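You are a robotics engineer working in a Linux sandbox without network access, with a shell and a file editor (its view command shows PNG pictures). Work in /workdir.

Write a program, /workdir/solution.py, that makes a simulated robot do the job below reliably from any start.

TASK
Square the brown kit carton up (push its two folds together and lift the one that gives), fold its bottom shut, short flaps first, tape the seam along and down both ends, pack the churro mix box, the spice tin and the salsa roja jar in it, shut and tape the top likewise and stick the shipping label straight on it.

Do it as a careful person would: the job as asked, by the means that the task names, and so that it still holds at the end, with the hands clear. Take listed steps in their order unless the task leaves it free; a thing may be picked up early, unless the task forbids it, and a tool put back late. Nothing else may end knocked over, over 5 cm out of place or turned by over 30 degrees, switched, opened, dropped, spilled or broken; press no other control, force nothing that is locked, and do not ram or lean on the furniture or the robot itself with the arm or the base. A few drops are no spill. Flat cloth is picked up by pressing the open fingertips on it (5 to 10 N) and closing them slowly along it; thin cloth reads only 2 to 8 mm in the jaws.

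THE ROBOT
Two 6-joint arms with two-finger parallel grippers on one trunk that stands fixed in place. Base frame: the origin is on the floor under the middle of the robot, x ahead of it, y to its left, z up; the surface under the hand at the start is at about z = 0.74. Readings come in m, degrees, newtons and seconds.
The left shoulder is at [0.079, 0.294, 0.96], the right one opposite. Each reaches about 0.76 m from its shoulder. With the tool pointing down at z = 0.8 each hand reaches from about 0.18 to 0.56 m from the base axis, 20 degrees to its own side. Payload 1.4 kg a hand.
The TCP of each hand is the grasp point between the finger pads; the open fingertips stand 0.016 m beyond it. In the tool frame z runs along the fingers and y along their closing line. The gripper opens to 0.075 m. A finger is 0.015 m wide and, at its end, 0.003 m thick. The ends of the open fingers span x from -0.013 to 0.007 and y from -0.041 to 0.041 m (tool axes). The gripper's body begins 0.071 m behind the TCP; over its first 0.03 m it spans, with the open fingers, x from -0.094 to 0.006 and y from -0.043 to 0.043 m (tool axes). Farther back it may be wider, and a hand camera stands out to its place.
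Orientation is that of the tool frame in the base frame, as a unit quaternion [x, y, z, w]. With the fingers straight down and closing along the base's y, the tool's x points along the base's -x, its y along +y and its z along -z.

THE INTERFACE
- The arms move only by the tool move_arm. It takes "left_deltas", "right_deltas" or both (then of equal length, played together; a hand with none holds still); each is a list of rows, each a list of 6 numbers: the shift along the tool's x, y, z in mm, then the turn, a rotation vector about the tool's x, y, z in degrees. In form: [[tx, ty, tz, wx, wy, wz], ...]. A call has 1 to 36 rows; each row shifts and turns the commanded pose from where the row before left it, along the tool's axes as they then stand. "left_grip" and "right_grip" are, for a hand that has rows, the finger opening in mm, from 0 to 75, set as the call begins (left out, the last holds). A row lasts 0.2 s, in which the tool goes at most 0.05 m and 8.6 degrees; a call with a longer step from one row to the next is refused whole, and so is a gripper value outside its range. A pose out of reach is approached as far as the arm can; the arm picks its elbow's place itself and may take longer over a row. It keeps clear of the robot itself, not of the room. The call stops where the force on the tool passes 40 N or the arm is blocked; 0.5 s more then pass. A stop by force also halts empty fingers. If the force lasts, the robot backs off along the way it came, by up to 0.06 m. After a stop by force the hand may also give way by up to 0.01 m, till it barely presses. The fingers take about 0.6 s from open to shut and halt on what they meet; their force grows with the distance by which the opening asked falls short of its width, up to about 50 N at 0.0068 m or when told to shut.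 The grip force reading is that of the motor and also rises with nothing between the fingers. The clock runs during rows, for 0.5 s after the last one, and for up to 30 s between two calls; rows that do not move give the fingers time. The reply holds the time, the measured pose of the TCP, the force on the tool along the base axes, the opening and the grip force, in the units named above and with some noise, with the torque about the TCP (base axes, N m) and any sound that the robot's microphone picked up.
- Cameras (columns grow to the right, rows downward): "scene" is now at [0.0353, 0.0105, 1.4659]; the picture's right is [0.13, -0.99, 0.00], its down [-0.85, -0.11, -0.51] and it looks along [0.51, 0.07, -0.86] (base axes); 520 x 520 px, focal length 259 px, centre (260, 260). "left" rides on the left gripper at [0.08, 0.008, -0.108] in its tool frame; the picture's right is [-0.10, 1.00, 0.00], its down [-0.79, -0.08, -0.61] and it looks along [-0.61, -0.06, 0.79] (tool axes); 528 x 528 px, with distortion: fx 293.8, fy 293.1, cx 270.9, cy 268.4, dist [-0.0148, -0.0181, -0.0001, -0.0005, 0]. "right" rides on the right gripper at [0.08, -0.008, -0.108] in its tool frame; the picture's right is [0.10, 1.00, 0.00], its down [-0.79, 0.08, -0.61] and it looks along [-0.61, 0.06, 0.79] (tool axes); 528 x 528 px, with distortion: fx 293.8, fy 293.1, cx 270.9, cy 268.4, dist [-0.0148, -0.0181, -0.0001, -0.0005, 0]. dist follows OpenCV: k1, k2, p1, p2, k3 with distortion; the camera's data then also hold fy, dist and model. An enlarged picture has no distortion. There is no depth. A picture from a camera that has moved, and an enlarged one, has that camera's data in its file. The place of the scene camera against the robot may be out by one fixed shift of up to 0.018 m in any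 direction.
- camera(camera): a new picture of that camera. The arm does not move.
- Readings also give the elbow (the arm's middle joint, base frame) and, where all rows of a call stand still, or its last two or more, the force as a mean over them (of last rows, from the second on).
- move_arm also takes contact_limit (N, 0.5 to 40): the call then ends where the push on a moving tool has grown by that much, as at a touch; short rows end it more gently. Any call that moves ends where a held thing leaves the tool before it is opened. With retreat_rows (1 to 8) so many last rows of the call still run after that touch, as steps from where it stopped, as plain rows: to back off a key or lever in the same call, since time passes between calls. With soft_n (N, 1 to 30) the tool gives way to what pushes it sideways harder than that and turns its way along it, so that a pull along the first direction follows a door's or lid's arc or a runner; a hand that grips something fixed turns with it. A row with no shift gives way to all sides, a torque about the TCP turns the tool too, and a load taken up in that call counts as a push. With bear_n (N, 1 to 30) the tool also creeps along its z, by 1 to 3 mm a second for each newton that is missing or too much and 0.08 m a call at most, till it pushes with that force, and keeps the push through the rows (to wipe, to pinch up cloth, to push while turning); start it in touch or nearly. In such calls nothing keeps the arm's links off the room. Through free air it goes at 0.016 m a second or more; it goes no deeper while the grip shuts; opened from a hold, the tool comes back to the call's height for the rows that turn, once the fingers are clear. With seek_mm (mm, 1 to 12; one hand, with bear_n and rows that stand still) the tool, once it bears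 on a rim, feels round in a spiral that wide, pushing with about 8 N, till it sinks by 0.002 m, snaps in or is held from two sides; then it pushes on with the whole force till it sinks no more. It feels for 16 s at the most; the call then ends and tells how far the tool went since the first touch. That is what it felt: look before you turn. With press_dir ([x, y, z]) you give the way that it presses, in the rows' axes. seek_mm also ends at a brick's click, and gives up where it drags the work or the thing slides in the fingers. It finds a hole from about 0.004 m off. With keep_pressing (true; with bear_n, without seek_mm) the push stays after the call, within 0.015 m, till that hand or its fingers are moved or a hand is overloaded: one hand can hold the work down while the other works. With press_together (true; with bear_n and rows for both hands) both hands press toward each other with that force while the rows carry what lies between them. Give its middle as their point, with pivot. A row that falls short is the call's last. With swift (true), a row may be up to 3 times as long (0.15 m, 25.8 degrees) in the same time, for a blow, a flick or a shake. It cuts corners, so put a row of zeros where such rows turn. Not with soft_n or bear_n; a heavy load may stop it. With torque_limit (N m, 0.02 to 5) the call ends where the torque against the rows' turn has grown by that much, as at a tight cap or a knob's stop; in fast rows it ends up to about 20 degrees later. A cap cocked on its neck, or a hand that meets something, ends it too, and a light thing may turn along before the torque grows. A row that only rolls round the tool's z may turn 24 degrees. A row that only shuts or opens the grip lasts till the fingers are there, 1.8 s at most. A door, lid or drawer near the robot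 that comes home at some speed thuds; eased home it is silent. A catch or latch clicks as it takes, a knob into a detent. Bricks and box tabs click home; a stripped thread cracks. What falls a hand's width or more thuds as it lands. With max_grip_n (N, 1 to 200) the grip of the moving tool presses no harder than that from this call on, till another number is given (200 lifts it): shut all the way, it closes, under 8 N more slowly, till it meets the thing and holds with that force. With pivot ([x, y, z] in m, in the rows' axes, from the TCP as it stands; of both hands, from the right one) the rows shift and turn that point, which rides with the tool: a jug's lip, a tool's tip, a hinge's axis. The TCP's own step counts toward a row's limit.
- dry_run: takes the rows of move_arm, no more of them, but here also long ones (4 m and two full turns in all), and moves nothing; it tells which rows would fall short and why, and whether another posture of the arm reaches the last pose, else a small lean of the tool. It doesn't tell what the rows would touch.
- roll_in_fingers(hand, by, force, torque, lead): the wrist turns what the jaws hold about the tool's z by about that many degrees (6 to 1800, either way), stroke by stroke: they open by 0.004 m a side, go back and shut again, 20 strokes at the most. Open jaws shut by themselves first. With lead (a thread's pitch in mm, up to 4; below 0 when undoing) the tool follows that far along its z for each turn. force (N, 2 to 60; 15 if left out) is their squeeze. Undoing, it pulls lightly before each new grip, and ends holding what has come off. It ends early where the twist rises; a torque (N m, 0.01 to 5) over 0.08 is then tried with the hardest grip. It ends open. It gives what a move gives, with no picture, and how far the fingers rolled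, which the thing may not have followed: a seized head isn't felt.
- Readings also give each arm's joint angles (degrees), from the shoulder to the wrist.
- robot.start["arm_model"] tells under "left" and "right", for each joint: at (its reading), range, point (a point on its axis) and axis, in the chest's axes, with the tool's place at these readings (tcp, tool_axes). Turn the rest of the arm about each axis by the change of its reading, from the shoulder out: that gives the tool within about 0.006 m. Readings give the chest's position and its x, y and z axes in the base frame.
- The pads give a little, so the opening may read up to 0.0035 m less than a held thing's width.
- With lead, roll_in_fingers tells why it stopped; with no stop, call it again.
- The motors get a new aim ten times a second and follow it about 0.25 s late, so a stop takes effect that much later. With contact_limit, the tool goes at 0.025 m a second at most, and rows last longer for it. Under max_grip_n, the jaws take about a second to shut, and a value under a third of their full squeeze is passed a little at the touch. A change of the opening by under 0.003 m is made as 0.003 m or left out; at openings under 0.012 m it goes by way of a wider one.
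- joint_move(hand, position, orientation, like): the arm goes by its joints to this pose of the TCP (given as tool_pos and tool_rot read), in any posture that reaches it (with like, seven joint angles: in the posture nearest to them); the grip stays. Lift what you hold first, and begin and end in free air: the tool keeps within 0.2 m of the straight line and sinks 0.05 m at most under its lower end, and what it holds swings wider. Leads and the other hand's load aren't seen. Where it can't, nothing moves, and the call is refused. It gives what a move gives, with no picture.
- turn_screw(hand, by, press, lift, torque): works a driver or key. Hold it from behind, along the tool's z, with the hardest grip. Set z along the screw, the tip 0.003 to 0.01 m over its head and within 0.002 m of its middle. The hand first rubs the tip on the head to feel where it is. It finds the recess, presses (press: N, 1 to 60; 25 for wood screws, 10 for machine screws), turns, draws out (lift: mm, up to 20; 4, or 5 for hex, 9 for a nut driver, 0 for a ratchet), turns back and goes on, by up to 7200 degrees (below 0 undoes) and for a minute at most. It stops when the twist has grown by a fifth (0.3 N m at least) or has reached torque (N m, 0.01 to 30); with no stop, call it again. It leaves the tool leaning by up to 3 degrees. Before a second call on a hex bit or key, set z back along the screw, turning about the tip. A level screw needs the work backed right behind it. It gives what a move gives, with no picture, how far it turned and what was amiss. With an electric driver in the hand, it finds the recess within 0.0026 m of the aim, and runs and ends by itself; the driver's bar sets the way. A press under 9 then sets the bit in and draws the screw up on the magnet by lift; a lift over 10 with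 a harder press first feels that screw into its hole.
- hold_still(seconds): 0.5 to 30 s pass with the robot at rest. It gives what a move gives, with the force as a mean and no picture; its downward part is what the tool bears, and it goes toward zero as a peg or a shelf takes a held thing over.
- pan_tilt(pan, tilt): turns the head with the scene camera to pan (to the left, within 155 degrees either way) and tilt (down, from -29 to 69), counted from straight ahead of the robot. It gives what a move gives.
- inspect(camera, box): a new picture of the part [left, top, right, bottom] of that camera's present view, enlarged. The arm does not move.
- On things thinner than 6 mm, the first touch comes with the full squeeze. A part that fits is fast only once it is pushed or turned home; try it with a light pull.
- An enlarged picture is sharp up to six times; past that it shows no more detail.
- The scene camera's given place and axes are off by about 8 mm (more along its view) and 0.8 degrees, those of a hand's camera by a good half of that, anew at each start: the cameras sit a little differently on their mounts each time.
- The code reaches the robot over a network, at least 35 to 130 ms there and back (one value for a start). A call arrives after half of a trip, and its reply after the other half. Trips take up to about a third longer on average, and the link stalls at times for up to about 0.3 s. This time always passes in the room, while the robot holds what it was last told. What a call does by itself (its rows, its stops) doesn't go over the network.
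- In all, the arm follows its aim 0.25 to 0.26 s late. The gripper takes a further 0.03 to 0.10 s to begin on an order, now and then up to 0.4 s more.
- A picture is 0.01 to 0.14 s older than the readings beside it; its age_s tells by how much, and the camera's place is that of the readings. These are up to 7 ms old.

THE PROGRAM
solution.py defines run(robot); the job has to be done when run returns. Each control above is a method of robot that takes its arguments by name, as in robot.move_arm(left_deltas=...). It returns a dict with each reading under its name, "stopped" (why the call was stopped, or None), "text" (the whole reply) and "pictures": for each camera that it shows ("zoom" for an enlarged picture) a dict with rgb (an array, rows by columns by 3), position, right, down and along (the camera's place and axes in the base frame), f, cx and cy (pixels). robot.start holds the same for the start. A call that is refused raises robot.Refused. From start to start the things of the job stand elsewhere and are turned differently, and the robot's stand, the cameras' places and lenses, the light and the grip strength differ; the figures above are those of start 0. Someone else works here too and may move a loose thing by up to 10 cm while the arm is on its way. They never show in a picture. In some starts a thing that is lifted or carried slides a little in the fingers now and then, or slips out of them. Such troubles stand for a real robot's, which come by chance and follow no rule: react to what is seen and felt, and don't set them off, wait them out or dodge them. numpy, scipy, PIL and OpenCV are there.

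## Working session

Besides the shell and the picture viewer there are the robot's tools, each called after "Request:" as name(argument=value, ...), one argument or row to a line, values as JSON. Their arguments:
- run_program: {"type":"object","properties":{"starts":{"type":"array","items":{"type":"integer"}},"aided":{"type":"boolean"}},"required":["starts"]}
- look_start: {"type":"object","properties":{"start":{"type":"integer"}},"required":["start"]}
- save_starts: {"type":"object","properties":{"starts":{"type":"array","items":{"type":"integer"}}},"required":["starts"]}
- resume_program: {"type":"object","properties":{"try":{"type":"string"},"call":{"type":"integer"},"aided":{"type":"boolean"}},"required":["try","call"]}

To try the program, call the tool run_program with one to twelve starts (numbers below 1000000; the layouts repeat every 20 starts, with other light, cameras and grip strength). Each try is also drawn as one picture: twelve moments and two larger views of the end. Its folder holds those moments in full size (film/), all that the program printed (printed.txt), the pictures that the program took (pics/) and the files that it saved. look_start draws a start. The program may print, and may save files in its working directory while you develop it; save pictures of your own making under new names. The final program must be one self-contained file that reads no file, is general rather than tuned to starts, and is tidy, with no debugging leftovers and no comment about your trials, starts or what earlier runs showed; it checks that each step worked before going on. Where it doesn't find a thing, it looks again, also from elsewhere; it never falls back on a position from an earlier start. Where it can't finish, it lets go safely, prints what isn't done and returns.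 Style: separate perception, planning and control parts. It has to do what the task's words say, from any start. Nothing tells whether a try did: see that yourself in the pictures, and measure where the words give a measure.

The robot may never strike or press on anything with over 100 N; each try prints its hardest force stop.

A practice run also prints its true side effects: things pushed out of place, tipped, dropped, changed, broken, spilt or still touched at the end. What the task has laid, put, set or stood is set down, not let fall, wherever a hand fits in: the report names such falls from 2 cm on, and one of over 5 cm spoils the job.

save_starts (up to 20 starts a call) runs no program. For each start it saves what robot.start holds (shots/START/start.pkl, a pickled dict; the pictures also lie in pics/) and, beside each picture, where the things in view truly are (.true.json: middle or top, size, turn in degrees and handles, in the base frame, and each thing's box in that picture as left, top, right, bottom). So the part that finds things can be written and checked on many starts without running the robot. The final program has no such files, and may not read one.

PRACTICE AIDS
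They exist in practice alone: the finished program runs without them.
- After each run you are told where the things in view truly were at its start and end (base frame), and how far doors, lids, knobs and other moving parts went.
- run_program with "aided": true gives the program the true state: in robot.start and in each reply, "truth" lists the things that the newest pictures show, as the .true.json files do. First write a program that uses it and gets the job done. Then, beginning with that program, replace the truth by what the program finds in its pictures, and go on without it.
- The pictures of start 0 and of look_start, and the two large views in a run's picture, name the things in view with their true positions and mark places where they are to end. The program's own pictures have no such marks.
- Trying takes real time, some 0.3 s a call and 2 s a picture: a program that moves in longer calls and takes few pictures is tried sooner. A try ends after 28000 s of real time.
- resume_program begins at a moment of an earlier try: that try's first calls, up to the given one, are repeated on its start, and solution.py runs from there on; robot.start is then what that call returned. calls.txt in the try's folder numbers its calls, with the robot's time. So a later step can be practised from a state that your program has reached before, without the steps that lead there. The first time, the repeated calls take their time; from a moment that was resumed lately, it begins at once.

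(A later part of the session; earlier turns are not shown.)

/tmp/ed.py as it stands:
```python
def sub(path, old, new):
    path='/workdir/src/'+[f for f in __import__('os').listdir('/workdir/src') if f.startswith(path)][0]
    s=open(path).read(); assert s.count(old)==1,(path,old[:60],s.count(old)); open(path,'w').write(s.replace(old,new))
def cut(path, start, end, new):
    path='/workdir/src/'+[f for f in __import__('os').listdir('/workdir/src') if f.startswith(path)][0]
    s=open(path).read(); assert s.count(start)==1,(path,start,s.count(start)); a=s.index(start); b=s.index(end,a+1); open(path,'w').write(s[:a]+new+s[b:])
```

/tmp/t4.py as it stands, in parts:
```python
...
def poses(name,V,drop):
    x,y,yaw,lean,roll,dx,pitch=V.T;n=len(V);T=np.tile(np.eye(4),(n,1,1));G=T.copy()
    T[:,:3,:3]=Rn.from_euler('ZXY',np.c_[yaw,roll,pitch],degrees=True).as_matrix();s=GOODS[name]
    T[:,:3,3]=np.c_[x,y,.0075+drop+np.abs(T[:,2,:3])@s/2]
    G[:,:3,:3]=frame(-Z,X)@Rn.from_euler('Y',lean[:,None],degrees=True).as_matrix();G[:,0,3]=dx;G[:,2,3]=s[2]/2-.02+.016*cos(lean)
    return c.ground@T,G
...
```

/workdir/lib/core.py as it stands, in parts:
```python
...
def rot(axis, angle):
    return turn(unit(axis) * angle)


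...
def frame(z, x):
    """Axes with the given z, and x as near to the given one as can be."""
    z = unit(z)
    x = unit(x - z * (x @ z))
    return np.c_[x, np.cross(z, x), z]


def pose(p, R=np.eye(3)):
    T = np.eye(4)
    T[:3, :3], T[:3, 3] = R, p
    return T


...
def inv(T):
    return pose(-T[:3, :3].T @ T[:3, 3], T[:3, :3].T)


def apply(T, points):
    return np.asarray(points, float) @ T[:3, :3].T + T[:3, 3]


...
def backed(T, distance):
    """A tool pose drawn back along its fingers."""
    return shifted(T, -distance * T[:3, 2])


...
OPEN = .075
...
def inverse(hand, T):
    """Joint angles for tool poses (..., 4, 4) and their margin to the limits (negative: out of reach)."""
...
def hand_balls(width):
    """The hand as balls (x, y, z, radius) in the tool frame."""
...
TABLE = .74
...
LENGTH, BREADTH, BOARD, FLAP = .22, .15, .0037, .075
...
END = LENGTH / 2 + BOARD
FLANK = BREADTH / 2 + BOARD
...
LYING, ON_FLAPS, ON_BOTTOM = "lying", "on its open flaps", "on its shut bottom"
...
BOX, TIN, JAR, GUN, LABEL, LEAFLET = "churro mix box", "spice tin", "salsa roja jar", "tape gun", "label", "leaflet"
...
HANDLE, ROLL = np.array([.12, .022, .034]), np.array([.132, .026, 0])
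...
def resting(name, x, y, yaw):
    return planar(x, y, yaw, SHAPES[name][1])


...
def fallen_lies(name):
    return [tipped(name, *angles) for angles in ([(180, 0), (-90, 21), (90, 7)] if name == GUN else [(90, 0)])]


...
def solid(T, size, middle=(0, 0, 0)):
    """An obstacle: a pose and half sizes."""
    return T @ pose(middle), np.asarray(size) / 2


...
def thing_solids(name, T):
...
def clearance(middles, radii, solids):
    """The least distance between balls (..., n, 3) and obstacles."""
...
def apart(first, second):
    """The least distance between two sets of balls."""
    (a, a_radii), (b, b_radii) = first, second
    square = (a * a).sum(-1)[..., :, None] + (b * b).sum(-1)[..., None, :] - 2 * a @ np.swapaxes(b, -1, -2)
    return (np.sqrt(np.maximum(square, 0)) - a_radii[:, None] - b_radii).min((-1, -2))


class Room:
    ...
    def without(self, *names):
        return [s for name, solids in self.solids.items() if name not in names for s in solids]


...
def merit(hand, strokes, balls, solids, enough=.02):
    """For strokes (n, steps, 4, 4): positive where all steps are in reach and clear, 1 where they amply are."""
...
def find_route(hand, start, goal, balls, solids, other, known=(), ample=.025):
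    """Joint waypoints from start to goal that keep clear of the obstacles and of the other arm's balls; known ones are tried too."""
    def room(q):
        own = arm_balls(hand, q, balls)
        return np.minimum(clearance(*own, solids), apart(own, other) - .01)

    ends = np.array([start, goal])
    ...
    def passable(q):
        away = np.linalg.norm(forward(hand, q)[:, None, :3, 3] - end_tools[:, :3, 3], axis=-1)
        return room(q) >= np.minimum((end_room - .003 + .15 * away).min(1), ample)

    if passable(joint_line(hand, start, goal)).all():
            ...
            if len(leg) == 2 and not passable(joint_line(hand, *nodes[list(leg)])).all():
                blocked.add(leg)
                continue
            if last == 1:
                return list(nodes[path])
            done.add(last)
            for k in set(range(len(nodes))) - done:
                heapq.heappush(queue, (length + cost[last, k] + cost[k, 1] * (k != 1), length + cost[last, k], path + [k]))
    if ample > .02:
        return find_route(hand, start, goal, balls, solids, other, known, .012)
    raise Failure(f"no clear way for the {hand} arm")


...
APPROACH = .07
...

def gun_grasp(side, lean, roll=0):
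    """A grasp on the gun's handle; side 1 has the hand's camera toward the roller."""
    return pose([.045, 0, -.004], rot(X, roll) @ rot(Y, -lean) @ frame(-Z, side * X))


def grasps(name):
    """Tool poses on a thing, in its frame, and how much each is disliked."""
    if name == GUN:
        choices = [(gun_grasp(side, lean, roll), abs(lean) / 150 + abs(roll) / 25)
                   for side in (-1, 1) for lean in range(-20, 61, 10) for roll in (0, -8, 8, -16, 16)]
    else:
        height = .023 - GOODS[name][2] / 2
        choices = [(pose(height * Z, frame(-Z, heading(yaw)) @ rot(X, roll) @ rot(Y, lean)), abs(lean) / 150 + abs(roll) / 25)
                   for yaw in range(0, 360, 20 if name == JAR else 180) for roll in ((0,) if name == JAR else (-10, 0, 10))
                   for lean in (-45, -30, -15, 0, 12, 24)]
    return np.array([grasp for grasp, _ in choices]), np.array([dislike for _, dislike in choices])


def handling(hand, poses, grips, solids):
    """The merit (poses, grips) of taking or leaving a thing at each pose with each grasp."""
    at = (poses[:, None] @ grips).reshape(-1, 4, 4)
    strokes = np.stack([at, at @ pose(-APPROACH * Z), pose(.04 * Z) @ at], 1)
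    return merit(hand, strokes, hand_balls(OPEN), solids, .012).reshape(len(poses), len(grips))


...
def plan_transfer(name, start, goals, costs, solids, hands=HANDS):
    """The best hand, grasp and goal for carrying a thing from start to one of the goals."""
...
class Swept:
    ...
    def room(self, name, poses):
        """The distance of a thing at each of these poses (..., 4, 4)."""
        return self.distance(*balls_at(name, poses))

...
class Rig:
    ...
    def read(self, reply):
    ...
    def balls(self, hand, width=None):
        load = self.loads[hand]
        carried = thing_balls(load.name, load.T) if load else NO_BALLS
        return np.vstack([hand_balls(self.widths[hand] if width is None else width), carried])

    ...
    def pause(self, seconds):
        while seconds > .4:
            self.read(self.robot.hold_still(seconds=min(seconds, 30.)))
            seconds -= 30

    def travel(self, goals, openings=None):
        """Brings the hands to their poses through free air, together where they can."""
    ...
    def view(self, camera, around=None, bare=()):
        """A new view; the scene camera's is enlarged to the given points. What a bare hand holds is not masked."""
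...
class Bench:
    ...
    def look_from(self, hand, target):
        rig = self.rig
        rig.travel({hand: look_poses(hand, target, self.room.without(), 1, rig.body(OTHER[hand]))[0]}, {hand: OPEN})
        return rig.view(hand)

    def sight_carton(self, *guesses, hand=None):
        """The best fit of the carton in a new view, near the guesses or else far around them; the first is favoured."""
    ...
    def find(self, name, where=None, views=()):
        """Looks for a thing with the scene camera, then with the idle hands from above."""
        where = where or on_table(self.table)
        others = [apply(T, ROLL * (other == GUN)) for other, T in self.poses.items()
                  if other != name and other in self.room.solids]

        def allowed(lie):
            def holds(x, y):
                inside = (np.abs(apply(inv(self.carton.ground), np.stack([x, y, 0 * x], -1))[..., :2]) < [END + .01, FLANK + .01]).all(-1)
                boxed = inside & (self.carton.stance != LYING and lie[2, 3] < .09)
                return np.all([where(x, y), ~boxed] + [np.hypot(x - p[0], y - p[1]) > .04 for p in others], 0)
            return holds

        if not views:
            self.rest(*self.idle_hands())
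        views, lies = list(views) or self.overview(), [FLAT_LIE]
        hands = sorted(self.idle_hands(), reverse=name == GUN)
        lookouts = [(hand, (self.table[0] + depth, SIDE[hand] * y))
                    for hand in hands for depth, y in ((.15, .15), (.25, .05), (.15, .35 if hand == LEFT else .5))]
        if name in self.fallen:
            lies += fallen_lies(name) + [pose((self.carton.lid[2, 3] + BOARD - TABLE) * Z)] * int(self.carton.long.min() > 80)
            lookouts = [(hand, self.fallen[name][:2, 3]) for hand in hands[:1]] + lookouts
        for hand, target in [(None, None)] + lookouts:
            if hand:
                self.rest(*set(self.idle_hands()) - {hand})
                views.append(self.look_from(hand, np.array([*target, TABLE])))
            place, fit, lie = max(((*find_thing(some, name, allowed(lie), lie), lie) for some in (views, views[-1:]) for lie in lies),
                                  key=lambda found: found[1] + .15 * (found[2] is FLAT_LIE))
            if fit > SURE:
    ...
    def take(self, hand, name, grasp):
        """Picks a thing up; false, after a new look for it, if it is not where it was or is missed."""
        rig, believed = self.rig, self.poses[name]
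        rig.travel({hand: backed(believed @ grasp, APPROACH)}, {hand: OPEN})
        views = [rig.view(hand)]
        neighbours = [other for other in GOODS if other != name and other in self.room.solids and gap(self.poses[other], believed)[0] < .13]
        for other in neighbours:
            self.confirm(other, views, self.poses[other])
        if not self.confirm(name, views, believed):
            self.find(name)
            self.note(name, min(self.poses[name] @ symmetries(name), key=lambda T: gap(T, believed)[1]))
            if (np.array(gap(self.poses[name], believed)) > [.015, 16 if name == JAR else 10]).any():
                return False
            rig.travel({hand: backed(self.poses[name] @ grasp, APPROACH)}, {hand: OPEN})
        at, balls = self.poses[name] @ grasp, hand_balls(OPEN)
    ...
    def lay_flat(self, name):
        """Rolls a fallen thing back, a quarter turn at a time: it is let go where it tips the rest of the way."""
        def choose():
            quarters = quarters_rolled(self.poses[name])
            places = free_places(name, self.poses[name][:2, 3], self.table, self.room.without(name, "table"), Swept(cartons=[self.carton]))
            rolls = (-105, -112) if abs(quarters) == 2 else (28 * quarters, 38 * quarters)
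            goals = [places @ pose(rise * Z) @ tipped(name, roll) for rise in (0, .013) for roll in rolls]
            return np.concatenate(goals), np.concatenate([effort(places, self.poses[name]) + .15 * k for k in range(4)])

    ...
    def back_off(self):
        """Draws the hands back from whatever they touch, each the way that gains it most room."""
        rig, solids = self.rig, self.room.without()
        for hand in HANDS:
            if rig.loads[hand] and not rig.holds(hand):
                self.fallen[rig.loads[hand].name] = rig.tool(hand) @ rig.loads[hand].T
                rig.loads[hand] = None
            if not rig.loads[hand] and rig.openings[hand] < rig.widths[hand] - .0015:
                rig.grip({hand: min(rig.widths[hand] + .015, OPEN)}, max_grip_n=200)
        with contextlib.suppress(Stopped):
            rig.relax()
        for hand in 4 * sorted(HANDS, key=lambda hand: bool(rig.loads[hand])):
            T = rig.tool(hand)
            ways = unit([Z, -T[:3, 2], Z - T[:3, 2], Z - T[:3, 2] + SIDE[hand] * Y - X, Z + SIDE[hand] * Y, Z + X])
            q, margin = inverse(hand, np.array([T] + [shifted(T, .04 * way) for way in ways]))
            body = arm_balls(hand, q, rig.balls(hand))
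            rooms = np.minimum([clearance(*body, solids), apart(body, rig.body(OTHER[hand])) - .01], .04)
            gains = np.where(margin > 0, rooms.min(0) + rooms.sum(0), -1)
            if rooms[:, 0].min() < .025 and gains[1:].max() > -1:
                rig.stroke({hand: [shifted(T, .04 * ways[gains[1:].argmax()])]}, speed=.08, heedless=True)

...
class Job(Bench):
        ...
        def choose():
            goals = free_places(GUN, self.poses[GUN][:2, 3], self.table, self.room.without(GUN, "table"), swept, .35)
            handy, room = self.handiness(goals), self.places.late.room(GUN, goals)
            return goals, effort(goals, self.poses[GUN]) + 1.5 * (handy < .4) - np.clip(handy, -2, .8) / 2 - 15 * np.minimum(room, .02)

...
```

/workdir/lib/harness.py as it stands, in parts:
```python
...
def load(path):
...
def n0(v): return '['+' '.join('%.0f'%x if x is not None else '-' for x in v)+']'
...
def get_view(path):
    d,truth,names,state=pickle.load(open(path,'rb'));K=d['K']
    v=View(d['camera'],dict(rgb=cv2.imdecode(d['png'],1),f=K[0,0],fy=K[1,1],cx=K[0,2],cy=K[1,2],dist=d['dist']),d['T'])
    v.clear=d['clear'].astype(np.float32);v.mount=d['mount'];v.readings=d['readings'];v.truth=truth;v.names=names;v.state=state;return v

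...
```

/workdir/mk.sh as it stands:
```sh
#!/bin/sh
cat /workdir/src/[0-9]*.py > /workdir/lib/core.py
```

```bash
cd /workdir; cat src/56_packing.py src/58_places.py; grep -n "def " src/30_vision.py src/00_geometry.py | cut -c1-150
```

```text
# ======================================================================================
# Planning: packing and labelling
# ======================================================================================

FLOOR = 2 * BOARD + .004  # the height at which goods are let go

# The least and the most x, y, yaw, roll and pitch at which each of the goods is let go, in the carton's plan.
# Only the tin is low enough to lie where the short flaps swing down.
SLOTS = {BOX: ((0, -.042, 178, 0, -4), (0, -.032, 182, 22, 6)),
         TIN: ((.058, .03, 170, -22, -4), (.062, .04, 188, 0, 9)),
         JAR: ((-.018, .026, 150, -22, -6), (-.013, .04, 210, 0, 9))}


def improve(score, values, low, high, rounds=5, count=30):
    """A random search from each row of values on; gives the best values and their scores."""
    random = np.random.default_rng(0)
    for k in range(rounds):
        steps = random.normal(0, .4 * .6 ** k, (len(values), count, len(low))) * np.subtract(high, low)
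        steps[:, 0] = 0
        trials = np.clip(values[:, None] + steps, low, high)
        scores = score(trials)
        values = trials[np.arange(len(values)), scores.argmax(1)]
    return values, scores.max(1)


def in_carton(carton, name, values, height):
    """Poses of one of the goods for values (..., 5) as in SLOTS, with its lowest edge at the height."""
    T = np.zeros(values.shape[:-1] + (4, 4))
    T[..., :3, :3] = Rotation.from_euler("ZXY", values[..., 2:].reshape(-1, 3), degrees=True).as_matrix().reshape(T[..., :3, :3].shape)
    T[..., :2, 3], T[..., 2, 3], T[..., 3, 3] = values[..., :2], height + np.abs(T[..., 2, :3]) @ GOODS[name] / 2, 1
    return carton.ground @ T


def resting_in(name, T):
    """Where in the carton's plan a thing comes to lie that is let go at the pose T."""
    return planar(T[0, 3], T[1, 3] - .025 * T[1, 2], azimuth(T[:3, 0]), 2 * BOARD + GOODS[name][2] / 2)


def packing_room(carton, name, poses, grips, beside):
    """How much room the left hand and the thing have; touching other goods matters less than touching the carton."""
    faces = carton.faces()
    boards = sheets(np.concatenate([faces[:4], faces[5::2]]))
    q, margin = inverse(LEFT, poses @ grips)
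    hand = arm_balls(LEFT, q, hand_balls(gripped_width(name) + .008))
    outline = np.unique(SHAPES[name][0].reshape(-1, 3).round(4), axis=0)
    thing = outline @ np.swapaxes(poses[..., :3, :3], -1, -2) + poses[..., None, :3, 3]
    soft = np.minimum(clearance(thing, 0, boards + beside), clearance(*hand, beside))
    return np.minimum(np.minimum(clearance(*hand, boards), soft + .005), (margin - 4) / 300)


def plan_packing_grasps(carton, name, beside):
    """The best grasps on one of the goods, and the room that each leaves in the carton."""
    reach = (GOODS[name][0] - GOODS[name][1]) / 2 * .95
    grips = np.array([pose([x, 0, GOODS[name][2] / 2 - .02 + .016 * cos(lean)], frame(-Z, X) @ rot(Y, lean))
                      for lean in range(-45, 10, 9) for x in sorted({-reach, 0, reach})])
    low, high = SLOTS[name]
    rooms = improve(lambda v: packing_room(carton, name, in_carton(carton, name, v, FLOOR), grips[:, None], beside),
                    np.tile(np.mean(SLOTS[name], 0), (len(grips), 1)), low, high)[1]
    best = [k for k in np.argsort(-rooms)[:3 if name == JAR else 6] if rooms[k] > min(.004, rooms.max() - .002)]
    return grips[best], rooms[best]


def roominess(carton):
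    return min(.006, *(plan_packing_grasps(carton, name, [])[1][0] for name in (BOX, JAR)))


def packing_picks(name, poses, grips, rooms, solids):
    """Scores (poses, symmetries, grips) for picking one of the goods up with each packing grasp."""
    turned = symmetries(name)[:, None] @ grips
    picks = handling(LEFT, poses, turned.reshape(-1, 4, 4), solids).reshape(len(poses), len(turned), -1)
    return graded(np.minimum(picks, .4), -100 * rooms)


def plan_packing_way(carton, name, grip, beside):
    """Tool poses from the carton's floor up to above its flaps."""
    low, high = np.array(SLOTS[name])
    values, way = np.mean(SLOTS[name], 0)[None], []
    for rise, play in ((0, 0), (.022, 1), (.05, 1), (.08, 1), (.115, 1), (.15, .5), (.19, 0)):
        def score(trials):
            room = packing_room(carton, name, in_carton(carton, name, trials, FLOOR + rise), grip, beside)
            return np.minimum(room, .025) - np.abs(trials - values[:, None]) @ [.02, .02, 2e-5, 2e-5, 2e-5]

        values = improve(score, values, low, high, count=50)[0]
        way.append(in_carton(carton, name, values[0], FLOOR + rise) @ grip)
        low, high = values[0] + play * np.outer([-1, 1], [.012, .014, 6, 9, 4])
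    return np.array(way)


PINCH, PINCH_GAP, DROOP = np.array([0, -.041, 0]), .032, .003  # where the fingertips meet on the label's overhang
TAPPING = 7.


def plan_label(label, carton, solids):
    """The left hand's pinch, the label's pose in it and on the carton, the way to lay it and the right hand's taps on it."""
    boards = sheets(carton.faces())
    styles = np.array(list(itertools.product(range(-60, 61, 15), (-1, 1), (0, 10, 20, 30))))
    flat = np.array([placed(rot(Z, yaw) @ frame(Y, side * X), fingertip(), PINCH + .02 * sin(yaw) * X) for yaw, side, _ in styles])
    pinches = flat @ np.array([about(fingertip(), X, -side * pitch) for _, side, pitch in styles])
    strokes = label @ np.stack([pinches @ pose(-.045 * Z), pinches, pose(.07 * Z) @ pinches], 1)
    merits = np.minimum(*(merit(LEFT, strokes, hand_balls(PINCH_GAP), *obstacles) for obstacles in ((solids, .005), (boards, .03))))
    picks = graded(merits, np.abs(styles) @ [.004, 0, .012])
    best = -9, None
    for side, tilt in itertools.product((-1, 1), (28, 35, 42)):
        spot = carton.lid @ planar(0, side * (FLANK - LABEL_SIZE[0] / 2 - .006), -90, BOARD)
        arc = [spot @ pose([0, ahead, up]) @ about(PINCH, X, -tilt) for ahead, up in ((.025, .11), (.025, .07), (.009, .04), (0, .011))]
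        layings = np.array(arc) @ flat[:, None]
        scores = graded(np.minimum(merit(LEFT, layings, hand_balls(.008), solids + boards, .004), picks + 1), tilt / 100 - picks)
        k = scores.argmax()
        if scores[k] > best[0]:
            best = scores[k], (pinches[k], inv(flat[k]), spot, layings[k])
    if best[1] is None:
        return None, -9
    spot, laying = best[1][2:]
    styles = np.array(list(itertools.product((0, 15, 30, 45), (-1, 1))))
    axes = np.array([carton.lid[:3, :3] @ rot(Y, lean) @ frame(-Z, side * X) for lean, side in styles])
    taps = at_tips(axes[:, None], apply(spot, [(0, y, 0) for y in np.linspace(.046, -.046, 5)]))
    merits = touching(RIGHT, approached(taps, .03 * Z), [boards], solids, .056)
    room = apart(arm_balls(RIGHT, inverse(RIGHT, taps[:, 0])[0], hand_balls(.04)), arm_balls(LEFT, inverse(LEFT, laying[-1])[0], hand_balls(0)))
    taps, score = pick(taps, np.minimum(merits, room / .03 - .3), styles[:, 0] / 150)
    return (*best[1], taps), min(best[0], score)


# ======================================================================================
# Planning: where on the table each part of the job is done
# ======================================================================================

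DRIFT = np.array([-.003, .018, -1])  # of the carton's place as it is squared


def plan_with(plan, *arguments, solids, gun):
    """A plan that keeps off the gun if it can."""
    result, score = plan(*arguments, solids + gun)
    return result if score > .1 else plan(*arguments, solids)[0]


def squaring_sweep(carton, styles):
    return Swept([(hand, poses, 0) for hand, poses in squaring_strokes(carton.but(corner=FLAT), styles).items()])


def standing_sweep(lying, goal, solids, gun):
    hand, poses = plan_with(plan_standing, lying, goal, solids=solids, gun=gun)
    return Swept([(hand, poses, LEADING_GAP)], [lying, goal, lying.but(place=goal.place)])


def laying_sweep(start, lying, solids, gun):
    poses, lengthwise, width = plan_with(plan_turning, start, lying, -90, solids=solids, gun=gun)
    return Swept([(hand, [shifted(T, -SIDE[hand] * off * along) for T, along in zip(poses[hand], lengthwise) for off in (0, .03)],
                   width * (hand == LEFT)) for hand in HANDS], [start, lying])


class Places:
    """The carton's places for each part of the job, and what is swept over before and after the bottom is taped."""

    def __init__(self, flat, table, solids, gun):
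        front, self.flat = table[0], flat.place
        self.taping = np.array([max(.445, front + .105), -.14, -87])
        self.labelling = np.array(list(itertools.product({max(x, front + .105) for x in (.38, .41, .445)}, (-.24, -.19, -.14, -.075), (-88, -74))))
        packings = [Carton((x, y, -90), ON_BOTTOM) for y in (-.035, -.06, -.01) for x in {max(x, front + .1) for x in (.4, .37)}]
        self.packing = max(packings, key=lambda carton: 5 * roominess(carton) + carton.place[0] / 100
                           + min(clearance(surface_points(carton.faces()), 0, solids[1:]), .055)).place
        self.folding = [self.taping, self.taping + [-.01, .005, 3], *(np.array([self.packing[0], y, yaw]) for y, yaw in ((-.1, -80), (-.1, -70), (-.16, -75)))]

        def turning_over(place):
            lying = Carton(place, short=90, long=90)
            scores = plan_turning(lying.but(stance=ON_FLAPS), lying, -90, solids)[1], self.upright(lying, solids)[1]
            return min(*scores, .4) - 3 * lying.off(self.taping)

        shifts = [(0, 0, 0), (0, -.015, -5), (0, .015, -1), (0, -.05, -5), (-.03, -.05, -7), (-.03, -.08, -11), (0, -.085, -9)]
        self.turning = max((np.maximum(self.taping + shift, [front + .1, -1, -180]) for shift in shifts), key=turning_over)

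        def ranked(places, obstacles, cost):
            plans = [(score - 1.5 * flat.off(place) - .1 * (flat.off(place) > 0) - cost(place), np.array(place), styles, score)
                     for place, (styles, score) in zip(places, plan_squaring(places, table, obstacles))]
            return sorted(plans, key=lambda plan: -plan[0])

        def unwieldy(place):
            return -1.2 * np.mean([np.clip(self.upright(Carton(place + DRIFT + shift), solids)[1], -2.5, .4) for shift in (0, [-.012, 0, 4])])

        def cramped(place):
            return 22 * max(.443 - place[0] + .0033 * (place[2] + 95), 0) + 4 * max(place[1] + .08, 0)

        grid = itertools.product(np.arange(.37, .51, .03), np.arange(-.26, .02, .03), (-108, -102, -95, -88))
        best = ranked([flat.place, *grid], solids, cramped)[:16]
        costs = {tuple(plan[1]): unwieldy(plan[1]) for plan in best}
        plans = ranked(list(costs), solids, lambda place: costs[place] + .4) + ranked(list(costs), solids + gun, costs.get)
        rank, self.squaring, styles, self.squaring_score = max(plans, key=lambda plan: plan[0])
        if rank < -5:
            raise Failure("there is no place to square the carton")
        self.early = Swept(cartons=[flat.but(place=place) for place in sliding_way(flat, self.squaring, solids)])
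        self.early += squaring_sweep(Carton(self.squaring), styles)
        lying = Carton(self.squaring + DRIFT)
        self.early += standing_sweep(lying, self.upright(lying, solids)[0], solids, gun) + Swept(cartons=[Carton(self.taping, ON_FLAPS)])
        self.late = self.turning_over_sweep(solids, [])

    def upright(self, lying, solids):
        """Where best to stand the lying carton on its far end, and the score for that."""
        others = [(self.packing[0], y, yaw) for y, yaw in ((-.1, -80), (-.04, -78), (-.1, -70), (-.16, -75), (-.05, -68))]
        plans = []
        for place in [self.taping if lying.loose else self.packing, *others]:
            goal = Carton(place, ON_FLAPS if lying.loose else ON_BOTTOM)
            plans.append((goal, plan_standing(lying, goal, solids)[1] - .15 * bool(plans)))
            if plans[-1][1] > .55:
                break
        return max(plans, key=lambda plan: plan[1])

    def turning_over_sweep(self, solids, gun):
        lying = Carton(self.turning, short=90, long=90)
        return (laying_sweep(lying.but(stance=ON_FLAPS), lying, solids, gun) + standing_sweep(lying, self.upright(lying, solids)[0], solids, gun)
                + Swept(cartons=[Carton(self.packing, ON_BOTTOM)]))
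src/30_vision.py:7:def ramp(value, zero, one):
src/30_vision.py:11:def sample(image, uv):
src/30_vision.py:19:def closed(paint):
src/30_vision.py:24:def rounded(paint):
src/30_vision.py:32:def grown(paint, faint):
src/30_vision.py:38:def picture_pose(picture):
src/30_vision.py:45:    def __init__(self, camera, picture, T):
src/30_vision.py:55:    def project(self, points):
src/30_vision.py:61:    def rays(self, uv):
src/30_vision.py:65:    def distance(self, points):
src/30_vision.py:68:    def hide(self, middles, radii):
src/30_vision.py:75:    def paint(self, colour):
src/30_vision.py:81:    def mix(self, colour):
src/30_vision.py:110:    def hue(self):
src/30_vision.py:113:    def look(self, colour, points):
src/30_vision.py:118:    def channels(self, colour):
src/30_vision.py:127:def nearest_hits(origin, targets, faces):
src/30_vision.py:137:def surface_points(faces):
src/30_vision.py:148:def edge_points(faces):
src/30_vision.py:155:    def __init__(self, view, faces, colour, reach):
src/30_vision.py:192:    def points(self, faces):
src/30_vision.py:196:    def search(self, uv, tangent, colour, reach):
src/30_vision.py:219:    def misfit(self, faces):
src/30_vision.py:224:def fit_edges(views, model, colour, start, spread, reaches=(.012, .007, .004)):
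src/30_vision.py:230:        def misfit(v):
src/30_vision.py:239:def coverage(probes, colour, places):
src/30_vision.py:252:def all_over(views, faces):
src/30_vision.py:258:def around_outline(view, faces, place, depths):
src/30_vision.py:272:def search_place(probes, colour, start, spread, rounds=5, count=250):
src/30_vision.py:287:def colour_map(views, colour, height):
src/30_vision.py:293:def peaks(plan, size, count):
src/00_geometry.py:28:def unit(v):
src/00_geometry.py:33:def cos(angle):
src/00_geometry.py:37:def sin(angle):
src/00_geometry.py:41:def wrap(angle, period=360):
src/00_geometry.py:45:def heading(angle):
src/00_geometry.py:49:def azimuth(v):
src/00_geometry.py:53:def turn(vector):
src/00_geometry.py:58:def rot(axis, angle):
src/00_geometry.py:62:def rotation_vector(R):
src/00_geometry.py:66:def frame(z, x):
src/00_geometry.py:73:def pose(p, R=np.eye(3)):
src/00_geometry.py:79:def planar(x, y, yaw, z):
src/00_geometry.py:83:def inv(T):
src/00_geometry.py:87:def apply(T, points):
src/00_geometry.py:91:def shifted(T, d):
src/00_geometry.py:95:def backed(T, distance):
src/00_geometry.py:100:def about(point, axis, angle):
src/00_geometry.py:105:def placed(R, local, point):
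src/00_geometry.py:110:def between(A, B, t):
src/00_geometry.py:115:def gap(A, B):
src/00_geometry.py:120:def apply_all(poses, point):
```

```bash
cd /workdir; cat > /tmp/e1.py <<'E'
exec(open('/tmp/ed.py').read())
sub('50','''        return np.minimum(clearance(*own, solids), apart(own, other) - .01)
''','''        return np.stack([apart(own, other) - .01] + [clearance(*own, [obstacle]) for obstacle in solids], -1)
''')
sub('50','''        return room(q) >= np.minimum((end_room - .003 + .15 * away).min(1), ample)
''','''        return (room(q) >= np.minimum((end_room - .003 + .15 * away[..., None]).min(1), ample)).all(1)
''')
sub('50','''    if ample > .02:
        return find_route(hand, start, goal, balls, solids, other, known, .012)
''','''    if ample > .005:
        return find_route(hand, start, goal, balls, solids, other, known, ample / 2)
''')
sub('52','''def gun_grasp(side, lean, roll=0):
    """A grasp on the gun's handle; side 1 has the hand's camera toward the roller."""
    return pose([.045, 0, -.004], rot(X, roll) @ rot(Y, -lean) @ frame(-Z, side * X))
''','''def gun_grasp(side, lean, roll=0, along=.045):
    """A grasp on the gun's handle; side 1 has the hand's camera toward the roller."""
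    return pose([along, 0, -.004], rot(X, roll) @ rot(Y, -lean) @ frame(-Z, side * X))
''')
sub('52','''        choices = [(gun_grasp(side, lean, roll), abs(lean) / 150 + abs(roll) / 25)
                   for side in (-1, 1) for lean in range(-20, 61, 10) for roll in (0, -8, 8, -16, 16)]
''','''        balls, head = hand_balls(OPEN), thing_solids(GUN, np.eye(4))[1:3]
        choices = []
        for side, lean, roll in itertools.product((-1, 1), range(-20, 61, 10), (0, -8, 8, -16, 16)):
            both = [(gun_grasp(side, lean, roll, along), dislike + abs(lean) / 150 + abs(roll) / 25) for along, dislike in ((.045, 0), (.03, .4))]
            choices += [choice for choice in both if clearance(apply(choice[0], balls[:, :3]), balls[:, 3], head) > .003][:1]
''')
sub('52','''    """The merit (poses, grips) of taking or leaving a thing at each pose with each grasp."""
''','''    """The merit (poses, grips) of taking or leaving a thing at each pose with each grasp; a stretched arm is unsteady."""
''')
sub('52','''    return merit(hand, strokes, hand_balls(OPEN), solids, .012).reshape(len(poses), len(grips))
''','''    steadiness = np.maximum((inverse(hand, at)[0][:, 2] - 36) / 24, .05)
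    return np.minimum(merit(hand, strokes, hand_balls(OPEN), solids, .012), steadiness).reshape(len(poses), len(grips))
''')
sub('70','rig.widths[hand] - .0015:','rig.widths[hand] - .0007:')
E
python /tmp/e1.py; ./mk.sh; cat > /tmp/r3.py <<'E'
import sys; sys.path.insert(0,'/workdir/lib')
from harness import *
g,d=grasps(GUN);print(len(g))
for T,x in zip(g,d):
    if abs(T[1,2])<.01: print(n0([T[0,3]*1e3,np.sign(T[0,0]),np.degrees(np.arcsin(T[0,2]))]),'%.2f'%x,end='; ')
print()
import os
d='runs/065_start19/'
fs=[f for f in sorted(os.listdir(d)) if f.startswith('view_')]
v=get_view(d+fs[-1])
for k in (JAR,'shipping label'): print(v.truth[k])
E
python /tmp/r3.py; grep -v "see \|confirm" runs/065_start19/log.txt | head -20 | cut -c1-200
```

```text
69
[30 -1 20] 0.53; [45 -1 30] 0.20; [45 -1 40] 0.27; [45 -1 50] 0.33; [45 -1 60] 0.40; [45 1 -20] 0.13; [45 1 -10] 0.07; [45 1 0] 0.00; [45 1 10] 0.07; [45 1 20] 0.13; [45 1 30] 0.20; [45 1 40] 0.27; [45 1 50] 0.33; [45 1 60] 0.40; 
{'name': 'salsa roja jar', 'centre': [0.583, 0.178, 0.836], 'size': [0.054, 0.054, 0.041], 'yaw': -62.0, 'tilt': 0, 'foot_top_z': [0.815, 0.857]}
{'name': 'shipping label', 'centre': [0.558, 0.185, 0.815], 'size': [0.076, 0.114, 0.0], 'yaw': -77.0, 'tilt': 0, 'foot_top_z': [0.814, 0.816]}
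[21 25s] DONE 0 finding the things
  !stopped move_arm stopped in row 9 (left hand): the held thing left the tool; the commanded pose is now the measured one
[28 69s] FAIL put/travel/drive/halt stopped in row 9 (left hand): the held thing left the tool; the commanded pose is now the measured one
[40 86s] FAIL retrieve/lay_flat/carry/plan_transfer no way to carry the salsa roja jar
[43 92s] FAIL retrieve/lay_flat/carry/plan_transfer no way to carry the salsa roja jar
[45 95s] FAIL retrieve/lay_flat/carry/plan_transfer no way to carry the salsa roja jar
[47 98s] FAIL retrieve/lay_flat/carry/plan_transfer no way to carry the salsa roja jar
[49 100s] FAIL retrieve/lay_flat/carry/plan_transfer no way to carry the salsa roja jar
[51 104s] FAIL retrieve/lay_flat/carry/plan_transfer no way to carry the salsa roja jar
Traceback (most recent call last):
  File "/workdir/lib/core.py", line 2560, in lay_flat
    self.carry(name, choose)
    ~~~~~~~~~~^^^^^^^^^^^^^^
  File "/workdir/lib/core.py", line 2542, in carry
    hand, grasp, goal = plan_transfer(name, self.poses[name], *choose(), self.room.without(name), hands)
                        ~~~~~~~~~~~~~^^^^^^^^^^^^^^^^^^^^^^^^^^^^^^^^^^^^^^^^^^^^^^^^^^^^^^^^^^^^^^^^^^^
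  File "/workdir/lib/core.py", line 1278, in plan_transfer
    raise Failure(f"no way to carry the {name}")
core.Failure: no way to carry the salsa roja jar
[53 107s] end
```

```bash
cd /workdir; cat > /tmp/e2.py <<'E'
exec(open('/tmp/ed.py').read())
cut('70','''        others = [apply(T, ROLL * (other == GUN))''','''        if not views:
''','''        others = [apply(T, ROLL * (other == GUN)) for other, T in self.poses.items()
                  if other not in (name, LABEL) and other in self.room.solids]
        stands = [solid(self.carton.lid, 2 * np.array([END + .01, FLANK + .01, BOARD]))] * (self.carton.stance != LYING)
        stands += self.room.solids.get("feeder", []) * (name != LABEL)
        levels = [T[2, 3] + half[2] - TABLE for T, half in stands]

        def allowed(lie):
            def holds(x, y):
                over = [(np.abs(apply(inv(T), np.stack([x, y, 0 * x], -1))) < half)[..., :2].all(-1) for T, half in stands]
                under = np.max([0 * x] + [level * inside for level, inside in zip(levels, over)], 0)
                return np.all([where(x, y), np.abs(under - lie[2, 3]) < .055] + [np.hypot(x - p[0], y - p[1]) > .04 for p in others], 0)
            return holds

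''')
sub('70',''' + [pose((self.carton.lid[2, 3] + BOARD - TABLE) * Z)] * int(self.carton.long.min() > 80)''',''' + [pose(level * Z) for level in levels]''')
sub('70','''        rig.travel({hand: backed(believed @ grasp, APPROACH)}, {hand: OPEN})
        views = [rig.view(hand)]
''','''        rig.travel({hand: backed(believed @ grasp, APPROACH)}, {hand: OPEN})
        rig.pause(.5)
        views = [rig.view(hand)]
''')
sub('70','''{hand: OPEN})
        return rig.view(hand)
''','''{hand: OPEN})
        rig.pause(.5)
        return rig.view(hand)
''')
E
python /tmp/e2.py; ./mk.sh; cat > /tmp/r4.py <<'E'
import sys; sys.path.insert(0,'/workdir/lib')
from harness import *
print([n0([l[2,3]*1e3]) for n in (GUN,BOX,TIN,JAR) for l in fallen_lies(n)])
import os
d='runs/065_start19/'
job,n,truth=pickle.load(open(d+'ck_0.pkl','rb'))
fs=[f for f in sorted(os.listdir(d)) if f.startswith('view_') and 28<int(f[5:8])<41]
vs=[get_view(d+f) for f in fs];print([(f,v.camera) for f,v in zip(fs,vs)])
job.fallen[JAR]=resting(JAR,.55,.18,0);del job.room.solids[JAR]
job.rig.idle=lambda h:False
job.find(JAR,None,[v for v in vs if v.camera=='scene'][-3:]);print(job.poses[JAR])
class C(Exception):pass
def carry(name,choose): print(plan_transfer(name, job.poses[name], *choose(), job.room.without(name)));raise C
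job.carry=carry
try: job.lay_flat(JAR)
except C: pass
E
python /tmp/r4.py
```

```text
['[-0]', '[3]', '[-10]', '[7]', '[9]', '[7]']
[('view_032.pkl', 'scene'), ('view_033.pkl', 'scene'), ('view_034.pkl', 'scene'), ('view_035.pkl', 'scene'), ('view_038.pkl', 'left'), ('view_040.pkl', 'left')]
[[ 0.091  0.996  0.     0.583]
 [-0.996  0.091  0.     0.18 ]
 [ 0.     0.     1.     0.835]
 [ 0.     0.     0.     1.   ]]
('left', array([[-0.542, -0.643,  0.542,  0.   ],
       [-0.455,  0.766,  0.455,  0.   ],
       [-0.707,  0.   , -0.707,  0.002],
       [ 0.   ,  0.   ,  0.   ,  1.   ]]), array([[1.   , 0.   , 0.   , 0.495],
       [0.   , 1.   , 0.   , 0.105],
       [0.   , 0.   , 1.   , 0.76 ],
       [0.   , 0.   , 0.   , 1.   ]]))
```

```bash
cd /workdir; (N=6 ./dd 0 1 2 3 4 5 6 7 8 9 10 11 > /tmp/dd_all.txt 2>&1 &); for s in 5 7 21 22 23 28 31 34 36 37 38; do echo "== $s"; grep -E "FAIL" runs/065_start$s/log.txt | cut -c1-130 | head -6; done
```

```text
== 5
[88 176s] FAIL take/stroke/drive/halt stopped in row 5 (right hand): the held thing left the tool; the commanded pose is now the m
== 7
[389 689s] FAIL take/stroke/drive/halt stopped in row 3 (right hand): the held thing left the tool; the commanded pose is now the 
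== 21
== 22
[177 292s] FAIL whole/seal/shut_long_flaps/fold a long flap does not give
[416 663s] FAIL whole/seal/shut_long_flaps/fold the fingers have slipped off a long flap
[455 710s] FAIL _run_code/whole/seal/shut_long_flaps the fingers have slipped off a long flap
[496 763s] FAIL _run_code/whole/seal/shut_long_flaps the fingers have slipped off a long flap
[536 814s] FAIL _run_code/whole/seal/shut_long_flaps the fingers have slipped off a long flap
[575 864s] FAIL _run_code/whole/seal/shut_long_flaps the fingers have slipped off a long flap
== 23
[366 616s] FAIL whole/seal/shut_long_flaps/expect_carton the carton is not where it was
== 28
[503 858s] FAIL _run_code/whole/return_gun/carry the tape gun could not be picked up
[532 894s] FAIL _run_code/whole/return_gun/carry the tape gun could not be picked up
[561 929s] FAIL _run_code/whole/return_gun/carry the tape gun could not be picked up
[590 964s] FAIL _run_code/whole/return_gun/carry the tape gun could not be picked up
[619 998s] FAIL _run_code/whole/return_gun/carry the tape gun could not be picked up
[648 1032s] FAIL _run_code/whole/return_gun/carry the tape gun could not be picked up
== 31
[152 279s] FAIL whole/seal/shut_long_flaps/fold the fingers have slipped off a long flap
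[218 364s] FAIL take/travel/drive/halt stopped in row 4 (left hand): the arm was blocked (hand on something outside); the commande
[223 364s] FAIL stroke/along/command/reaching a pose is out of the right arm's reach
[268 428s] FAIL take/stroke/drive/halt stopped in row 2 (right hand): the force on the tool passed its limit at 40 N (the readings
[271 429s] FAIL take_gun/stroke/drive/halt stopped in row 3 (right hand): the force on the tool passed its limit at 40 N (the read
[379 549s] FAIL bear/stroke/drive/halt stopped in row 2 (right hand): the arm was blocked; the commanded pose is now the measured 
== 34
== 36
== 37
[329 584s] FAIL whole/seal/shut_long_flaps/expect_carton the carton is not where it was
== 38
[164 320s] FAIL whole/seal/shut_long_flaps/fold the fingers have slipped off a long flap
[204 373s] FAIL whole/seal/shut_long_flaps/fold a long flap does not give
[469 792s] FAIL whole/seal/shut_long_flaps/expect_carton the carton is not where it was
```

```bash
cd /workdir; W=150 ./tt 065 38 150 164 | sed 's/slf\/fold\/drive//'; echo; W=150 ./tt 065 38 178 204| sed 's/slf\/fold\/drive//'; echo; W=150 ./tt 065 22 150 177| sed 's/slf\/fold\/drive//'
```

```text
150 slf/travel/drive L lag[-0 -2 -2] F[-1 0 0] w60 R lag[1 -2 0] F[1 -7 -3] w0 | [360 -137 866] -86 90 c87 [-1 98 -1 90]  
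152 slf/drive L lag[-1 -2 -2] F[-2 -3 -1] w60 | [360 -137 866] -86 90 c87 [-1 98 -1 90]  
153 seal/slf/grip L lag[-1 -3 -2] F[-0 1 -0] w3 | [355 -138 866] -85 90 c88 [-1 98 -1 90]  
154 fold/drive L lag[-1 -3 -3] F[3 3 5] w3 R lag[1 1 -4] F[0 6 1] w0 | [355 -137 866] -85 90 c88 [-1 98 -1 90]  
155 fold/drive L lag[-2 -0 -3] F[-2 -6 2] w3 R lag[3 -6 -14] F[0 5 4] w0 | [353 -138 866] -86 90 c88 [-1 98 22 90]  
156 fold/drive L lag[-2 -2 -3] F[-1 -3 5] w3 R lag[3 -5 -14] F[1 8 2] w0 | [352 -138 866] -87 89 c88 [0 98 36 90]  
157 fold/drive L lag[-2 -7 -3] F[1 -2 5] w3 R lag[1 -4 -6] F[0 4 4] w0 | [345 -138 866] -87 89 c89 [2 98 45 90]  
158 fold/drive L lag[-2 -10 -3] F[1 -1 5] w3 R lag[3 6 0] F[1 -0 2] w0 | [342 -138 866] -88 90 c88 [2 98 42 90]  
159 fold/drive L lag[-2 -11 -3] F[-1 -4 3] w3 R lag[3 17 9] F[1 1 4] w0 | [342 -138 866] -88 90 c88 [2 98 40 90]  
160 fold/drive L lag[-2 -11 -3] F[-2 -2 3] w3 R lag[3 17 7] F[1 1 6] w0 | [341 -138 866] -88 90 c88 [2 98 41 90]  
161 fold/drive L lag[-2 -10 -3] F[5 1 6] w3 R lag[3 16 6] F[-0 3 8] w0 | [341 -138 866] -88 90 c88 [2 98 43 90]  
162 fold/drive L lag[-2 -10 -3] F[1 -1 7] w3 R lag[3 13 3] F[1 6 9] w0 | [341 -138 866] -88 90 c88 [2 98 50 90]  
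163 fold/drive L lag[-2 -16 -4] F[1 2 6] w3 R lag[4 31 -2] F[-1 0 6] w0 | [337 -138 865] -88 90 c88 [2 98 29 90]  
164 fold/drive L lag[-2 -25 -5] F[-0 -4 6] w3 R lag[6 7 2] F[1 7 6] w0 | [327 -139 864] -93 83 c90 [9 98 35 90]  

178 shift/lead/grip L lag[1 -4 0] F[0 -0 0] w70 | [354 -136 866] -86 90 c87 [-1 98 23 90]  
179 lead/drive L lag[1 -3 -0] F[-6 -5 -3] w70 | [354 -136 866] -86 90 c87 [-1 98 23 90]  
181 slf/travel/grip L lag[1 -3 -1] F[2 1 1] w60 | [354 -136 866] -86 90 c87 [-1 98 23 90]  
182 slf/travel/drive L lag[3 -2 -5] F[2 2 1] w60 R lag[-1 -0 -0] F[0 -5 -2] w0 | [354 -136 866] -86 90 c87 [-1 98 23 90]  
184 slf/drive L lag[1 -2 -3] F[5 4 2] w60 | [354 -136 866] -86 90 c87 [-1 98 23 90]  
185 seal/slf/grip L lag[1 -1 -3] F[-0 1 0] w3 | [348 -136 866] -87 90 c88 [-1 98 23 90]  
186 fold/drive L lag[1 -1 -4] F[3 4 5] w3 R lag[-1 1 -6] F[-1 4 0] w0 | [348 -136 866] -87 90 c88 [-1 98 23 90]  
187 fold/drive L lag[-0 2 -4] F[-1 -2 2] w3 R lag[1 -10 -16] F[-0 5 2] w0 | [349 -136 867] -87 90 c88 [-1 98 28 90]  
188 fold/drive L lag[-0 0 -4] F[-0 -0 6] w3 R lag[1 -3 -9] F[-1 7 3] w0 | [347 -136 866] -87 90 c88 [-0 98 35 90]  
189 fold/drive L lag[0 -3 -3] F[5 3 5] w3 R lag[2 2 1] F[0 8 4] w0 | [345 -136 866] -87 89 c88 [1 98 44 90]  
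190 fold/drive L lag[-0 -7 -4] F[4 3 6] w3 R lag[2 8 6] F[0 -1 1] w0 | [340 -136 866] -88 89 c88 [1 98 42 90]  
191 fold/drive L lag[-0 -7 -4] F[-5 -7 0] w3 R lag[1 10 5] F[0 6 3] w0 | [339 -136 866] -88 89 c88 [1 98 42 90]  
192 fold/drive L lag[-0 -7 -4] F[-2 -4 4] w3 R lag[2 10 5] F[1 8 3] w0 | [338 -136 866] -88 89 c88 [1 98 43 90]  
193 fold/drive L lag[-0 -8 -4] F[-1 -4 3] w3 R lag[2 8 3] F[1 5 4] w0 | [337 -136 866] -88 90 c88 [1 98 43 90]  
194 fold/drive L lag[-0 -9 -4] F[1 -4 3] w3 R lag[2 15 9] F[0 -1 4] w0 | [336 -136 866] -88 90 c88 [1 98 44 90]  
195 fold/drive L lag[-0 -8 -4] F[1 -1 4] w3 R lag[2 13 7] F[2 5 8] w0 | [336 -136 866] -88 90 c88 [1 98 49 90]  
196 fold/drive L lag[-0 -8 -4] F[-0 -3 3] w3 R lag[2 12 5] F[0 0 6] w0 | [336 -136 866] -88 90 c88 [1 98 52 90]  
197 fold/drive L lag[-0 -11 -5] F[-6 -6 1] w3 R lag[2 27 4] F[-0 4 8] w0 | [334 -136 866] -88 90 c88 [2 98 42 90]  
198 fold/drive L lag[0 -17 -4] F[-1 -3 2] w3 R lag[2 6 0] F[1 6 2] w0 | [329 -137 866] -90 86 c87 [6 98 44 90]  
199 fold/drive L lag[-0 -18 -4] F[2 -2 4] w3 R lag[2 15 9] F[0 2 2] w0 | [328 -137 866] -90 87 c87 [6 98 43 90]  
200 fold/drive L lag[-1 -18 -4] F[1 -2 5] w3 R lag[3 13 7] F[1 3 2] w0 | [327 -137 866] -90 87 c87 [5 98 45 90]  
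201 fold/drive L lag[-0 -18 -4] F[-1 -4 3] w3 R lag[3 13 6] F[-0 5 4] w0 | [327 -137 866] -90 87 c87 [5 98 46 90]  
202 fold/drive L lag[-0 -17 -4] F[4 1 6] w3 R lag[3 11 3] F[-0 5 3] w0 | [327 -137 866] -90 88 c87 [4 98 49 90]  
203 fold/drive L lag[-0 -17 -5] F[0 -2 3] w3 R lag[3 16 6] F[1 1 4] w0 | [326 -137 865] -90 90 c87 [3 98 54 90]  
204 fold/drive L lag[-0 -17 -5] F[1 -2 3] w3 R lag[3 16 4] F[2 5 7] w0 | [326 -137 865] -90 90 c87 [3 98 56 90]  

150 fold/drive L lag[-3 -7 -6] F[-4 -7 -0] w2 R lag[3 3 1] F[-2 6 5] w0 | [365 -142 866] -88 88 c88 [4 89 48 92]  
151 fold/drive L lag[-2 -8 -6] F[3 2 4] w2 R lag[5 2 -0] F[1 2 3] w0 | [364 -142 866] -88 89 c88 [3 89 62 92]  
152 fold/drive L lag[-1 -4 -5] F[-2 -1 1] w2 R lag[0 -11 -7] F[0 -4 2] w0 | [368 -142 866] -88 90 c88 [1 89 80 92]  
153 fold/drive L lag[-2 -2 -5] F[-1 -2 2] w2 R lag[1 -11 -7] F[0 -2 3] w0 | [371 -142 866] -88 90 c88 [0 90 81 92]  
154 fold/drive L lag[-1 -1 -5] F[-0 -0 1] w2 R lag[1 -7 -6] F[1 -10 3] w0 | [374 -142 866] -87 90 c88 [-0 90 90 92]  
155 slf/drive L lag[-1 1 -4] F[-1 -2 -0] w2 R lag[3 -7 -8] F[-0 1 18] w0 | [375 -142 866] -87 90 c88 [-0 90 90 92]  
156 seal/slf/grip L lag[-0 0 -4] F[-1 -1 -1] w29 R lag[3 -7 -8] F[-1 -0 17] w0 | [375 -142 866] -87 90 c88 [-0 90 90 92]  
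157 slf/drive L lag[-1 -1 2] F[-4 -5 -4] w29 R lag[3 -7 -8] F[-1 -1 18] w0 | [375 -142 866] -87 90 c88 [-0 90 90 92]  
158 slf/drive L lag[-1 -1 -1] F[-2 -1 -1] w0 R lag[3 -6 -8] F[-1 -0 18] w0 | [375 -142 866] -87 90 c88 [-0 90 90 92]  
159 fold/drive L lag[-1 -1 1] F[-1 -3 0] w0 R lag[3 -6 -8] F[-2 -1 18] w0 | [375 -142 866] -87 90 c88 [-0 90 90 92]  
160 fold/drive L lag[-6 1 -8] F[-1 -7 1] w0 R lag[1 -7 -8] F[-0 5 17] w0 | [377 -142 866] -87 90 c88 [16 90 90 92]  
161 fold/drive L lag[-6 -1 -7] F[-4 -8 1] w0 R lag[2 -4 -8] F[-1 3 17] w0 | [379 -142 866] -87 90 c88 [31 90 90 92]  
162 fold/drive L lag[7 -8 5] F[0 -5 6] w0 R lag[2 -1 -9] F[-1 1 16] w0 | [383 -142 866] -87 90 c88 [39 90 90 92]  
163 fold/drive L lag[3 -2 0] F[-2 -9 1] w0 R lag[2 -1 -9] F[-1 3 18] w0 | [383 -141 866] -87 90 c88 [49 90 90 92]  
164 fold/drive L lag[3 -7 7] F[-5 -10 5] w0 R lag[2 0 -9] F[-0 2 17] w0 | [383 -141 866] -87 90 c88 [50 90 90 92]  
165 fold/drive L lag[2 -8 7] F[-2 -9 6] w0 R lag[2 -0 -9] F[-1 6 17] w0 | [383 -141 866] -87 90 c88 [50 90 90 92]  
166 fold/drive L lag[3 -6 6] F[-3 -9 6] w0 R lag[2 1 -9] F[-1 5 16] w0 | [385 -141 866] -87 90 c88 [51 90 90 92]  
167 fold/drive L lag[2 -6 6] F[-0 -7 11] w0 R lag[2 1 -9] F[-0 9 18] w0 | [385 -141 866] -87 90 c88 [51 90 90 92]  
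168 fold/drive L lag[2 -6 5] F[-3 -12 10] w0 R lag[2 2 -9] F[-2 7 17] w0 | [385 -141 866] -87 90 c88 [51 90 90 92]  
169 fold/drive L lag[3 -8 15] F[-5 -10 14] w0 R lag[4 5 -9] F[-1 7 18] w0 | [387 -141 866] -87 90 c88 [51 90 90 92]  
170 fold/drive L lag[3 -12 14] F[-5 -10 17] w0 R lag[2 6 -10] F[-0 8 17] w0 | [387 -141 866] -87 90 c88 [52 90 90 92]  
171 fold/drive L lag[3 -12 15] F[-3 -10 16] w0 R lag[2 6 -10] F[-1 7 16] w0 | [387 -141 866] -87 90 c88 [52 90 90 92]  
172 fold/drive L lag[4 -12 15] F[-5 -8 16] w0 R lag[2 6 -10] F[-1 8 16] w0 | [387 -141 866] -87 90 c88 [52 90 90 92]  
173 fold/drive L lag[3 -12 15] F[-3 -8 17] w0 R lag[2 6 -10] F[-0 7 17] w0 | [387 -141 866] -87 90 c88 [52 90 90 92]  
174 fold/drive L lag[4 -12 15] F[-3 -8 17] w0 R lag[2 6 -10] F[-0 7 16] w0 | [387 -141 866] -87 90 c88 [52 90 90 92]  
175 fold/drive L lag[3 -12 15] F[-4 -8 17] w0 R lag[2 6 -10] F[-0 7 16] w0 | [387 -141 866] -87 90 c88 [52 90 90 92]  
176 fold/drive L lag[4 -12 15] F[-2 -5 18] w0 R lag[2 6 -10] F[-0 7 16] w0 | [387 -141 866] -87 90 c88 [52 90 90 92]  
177 fold/drive L lag[4 -12 15] F[-4 -7 17] w0 R lag[2 6 -10] F[-1 7 16] w0 | [387 -141 866] -87 90 c88 [52 90 90 92]  
```

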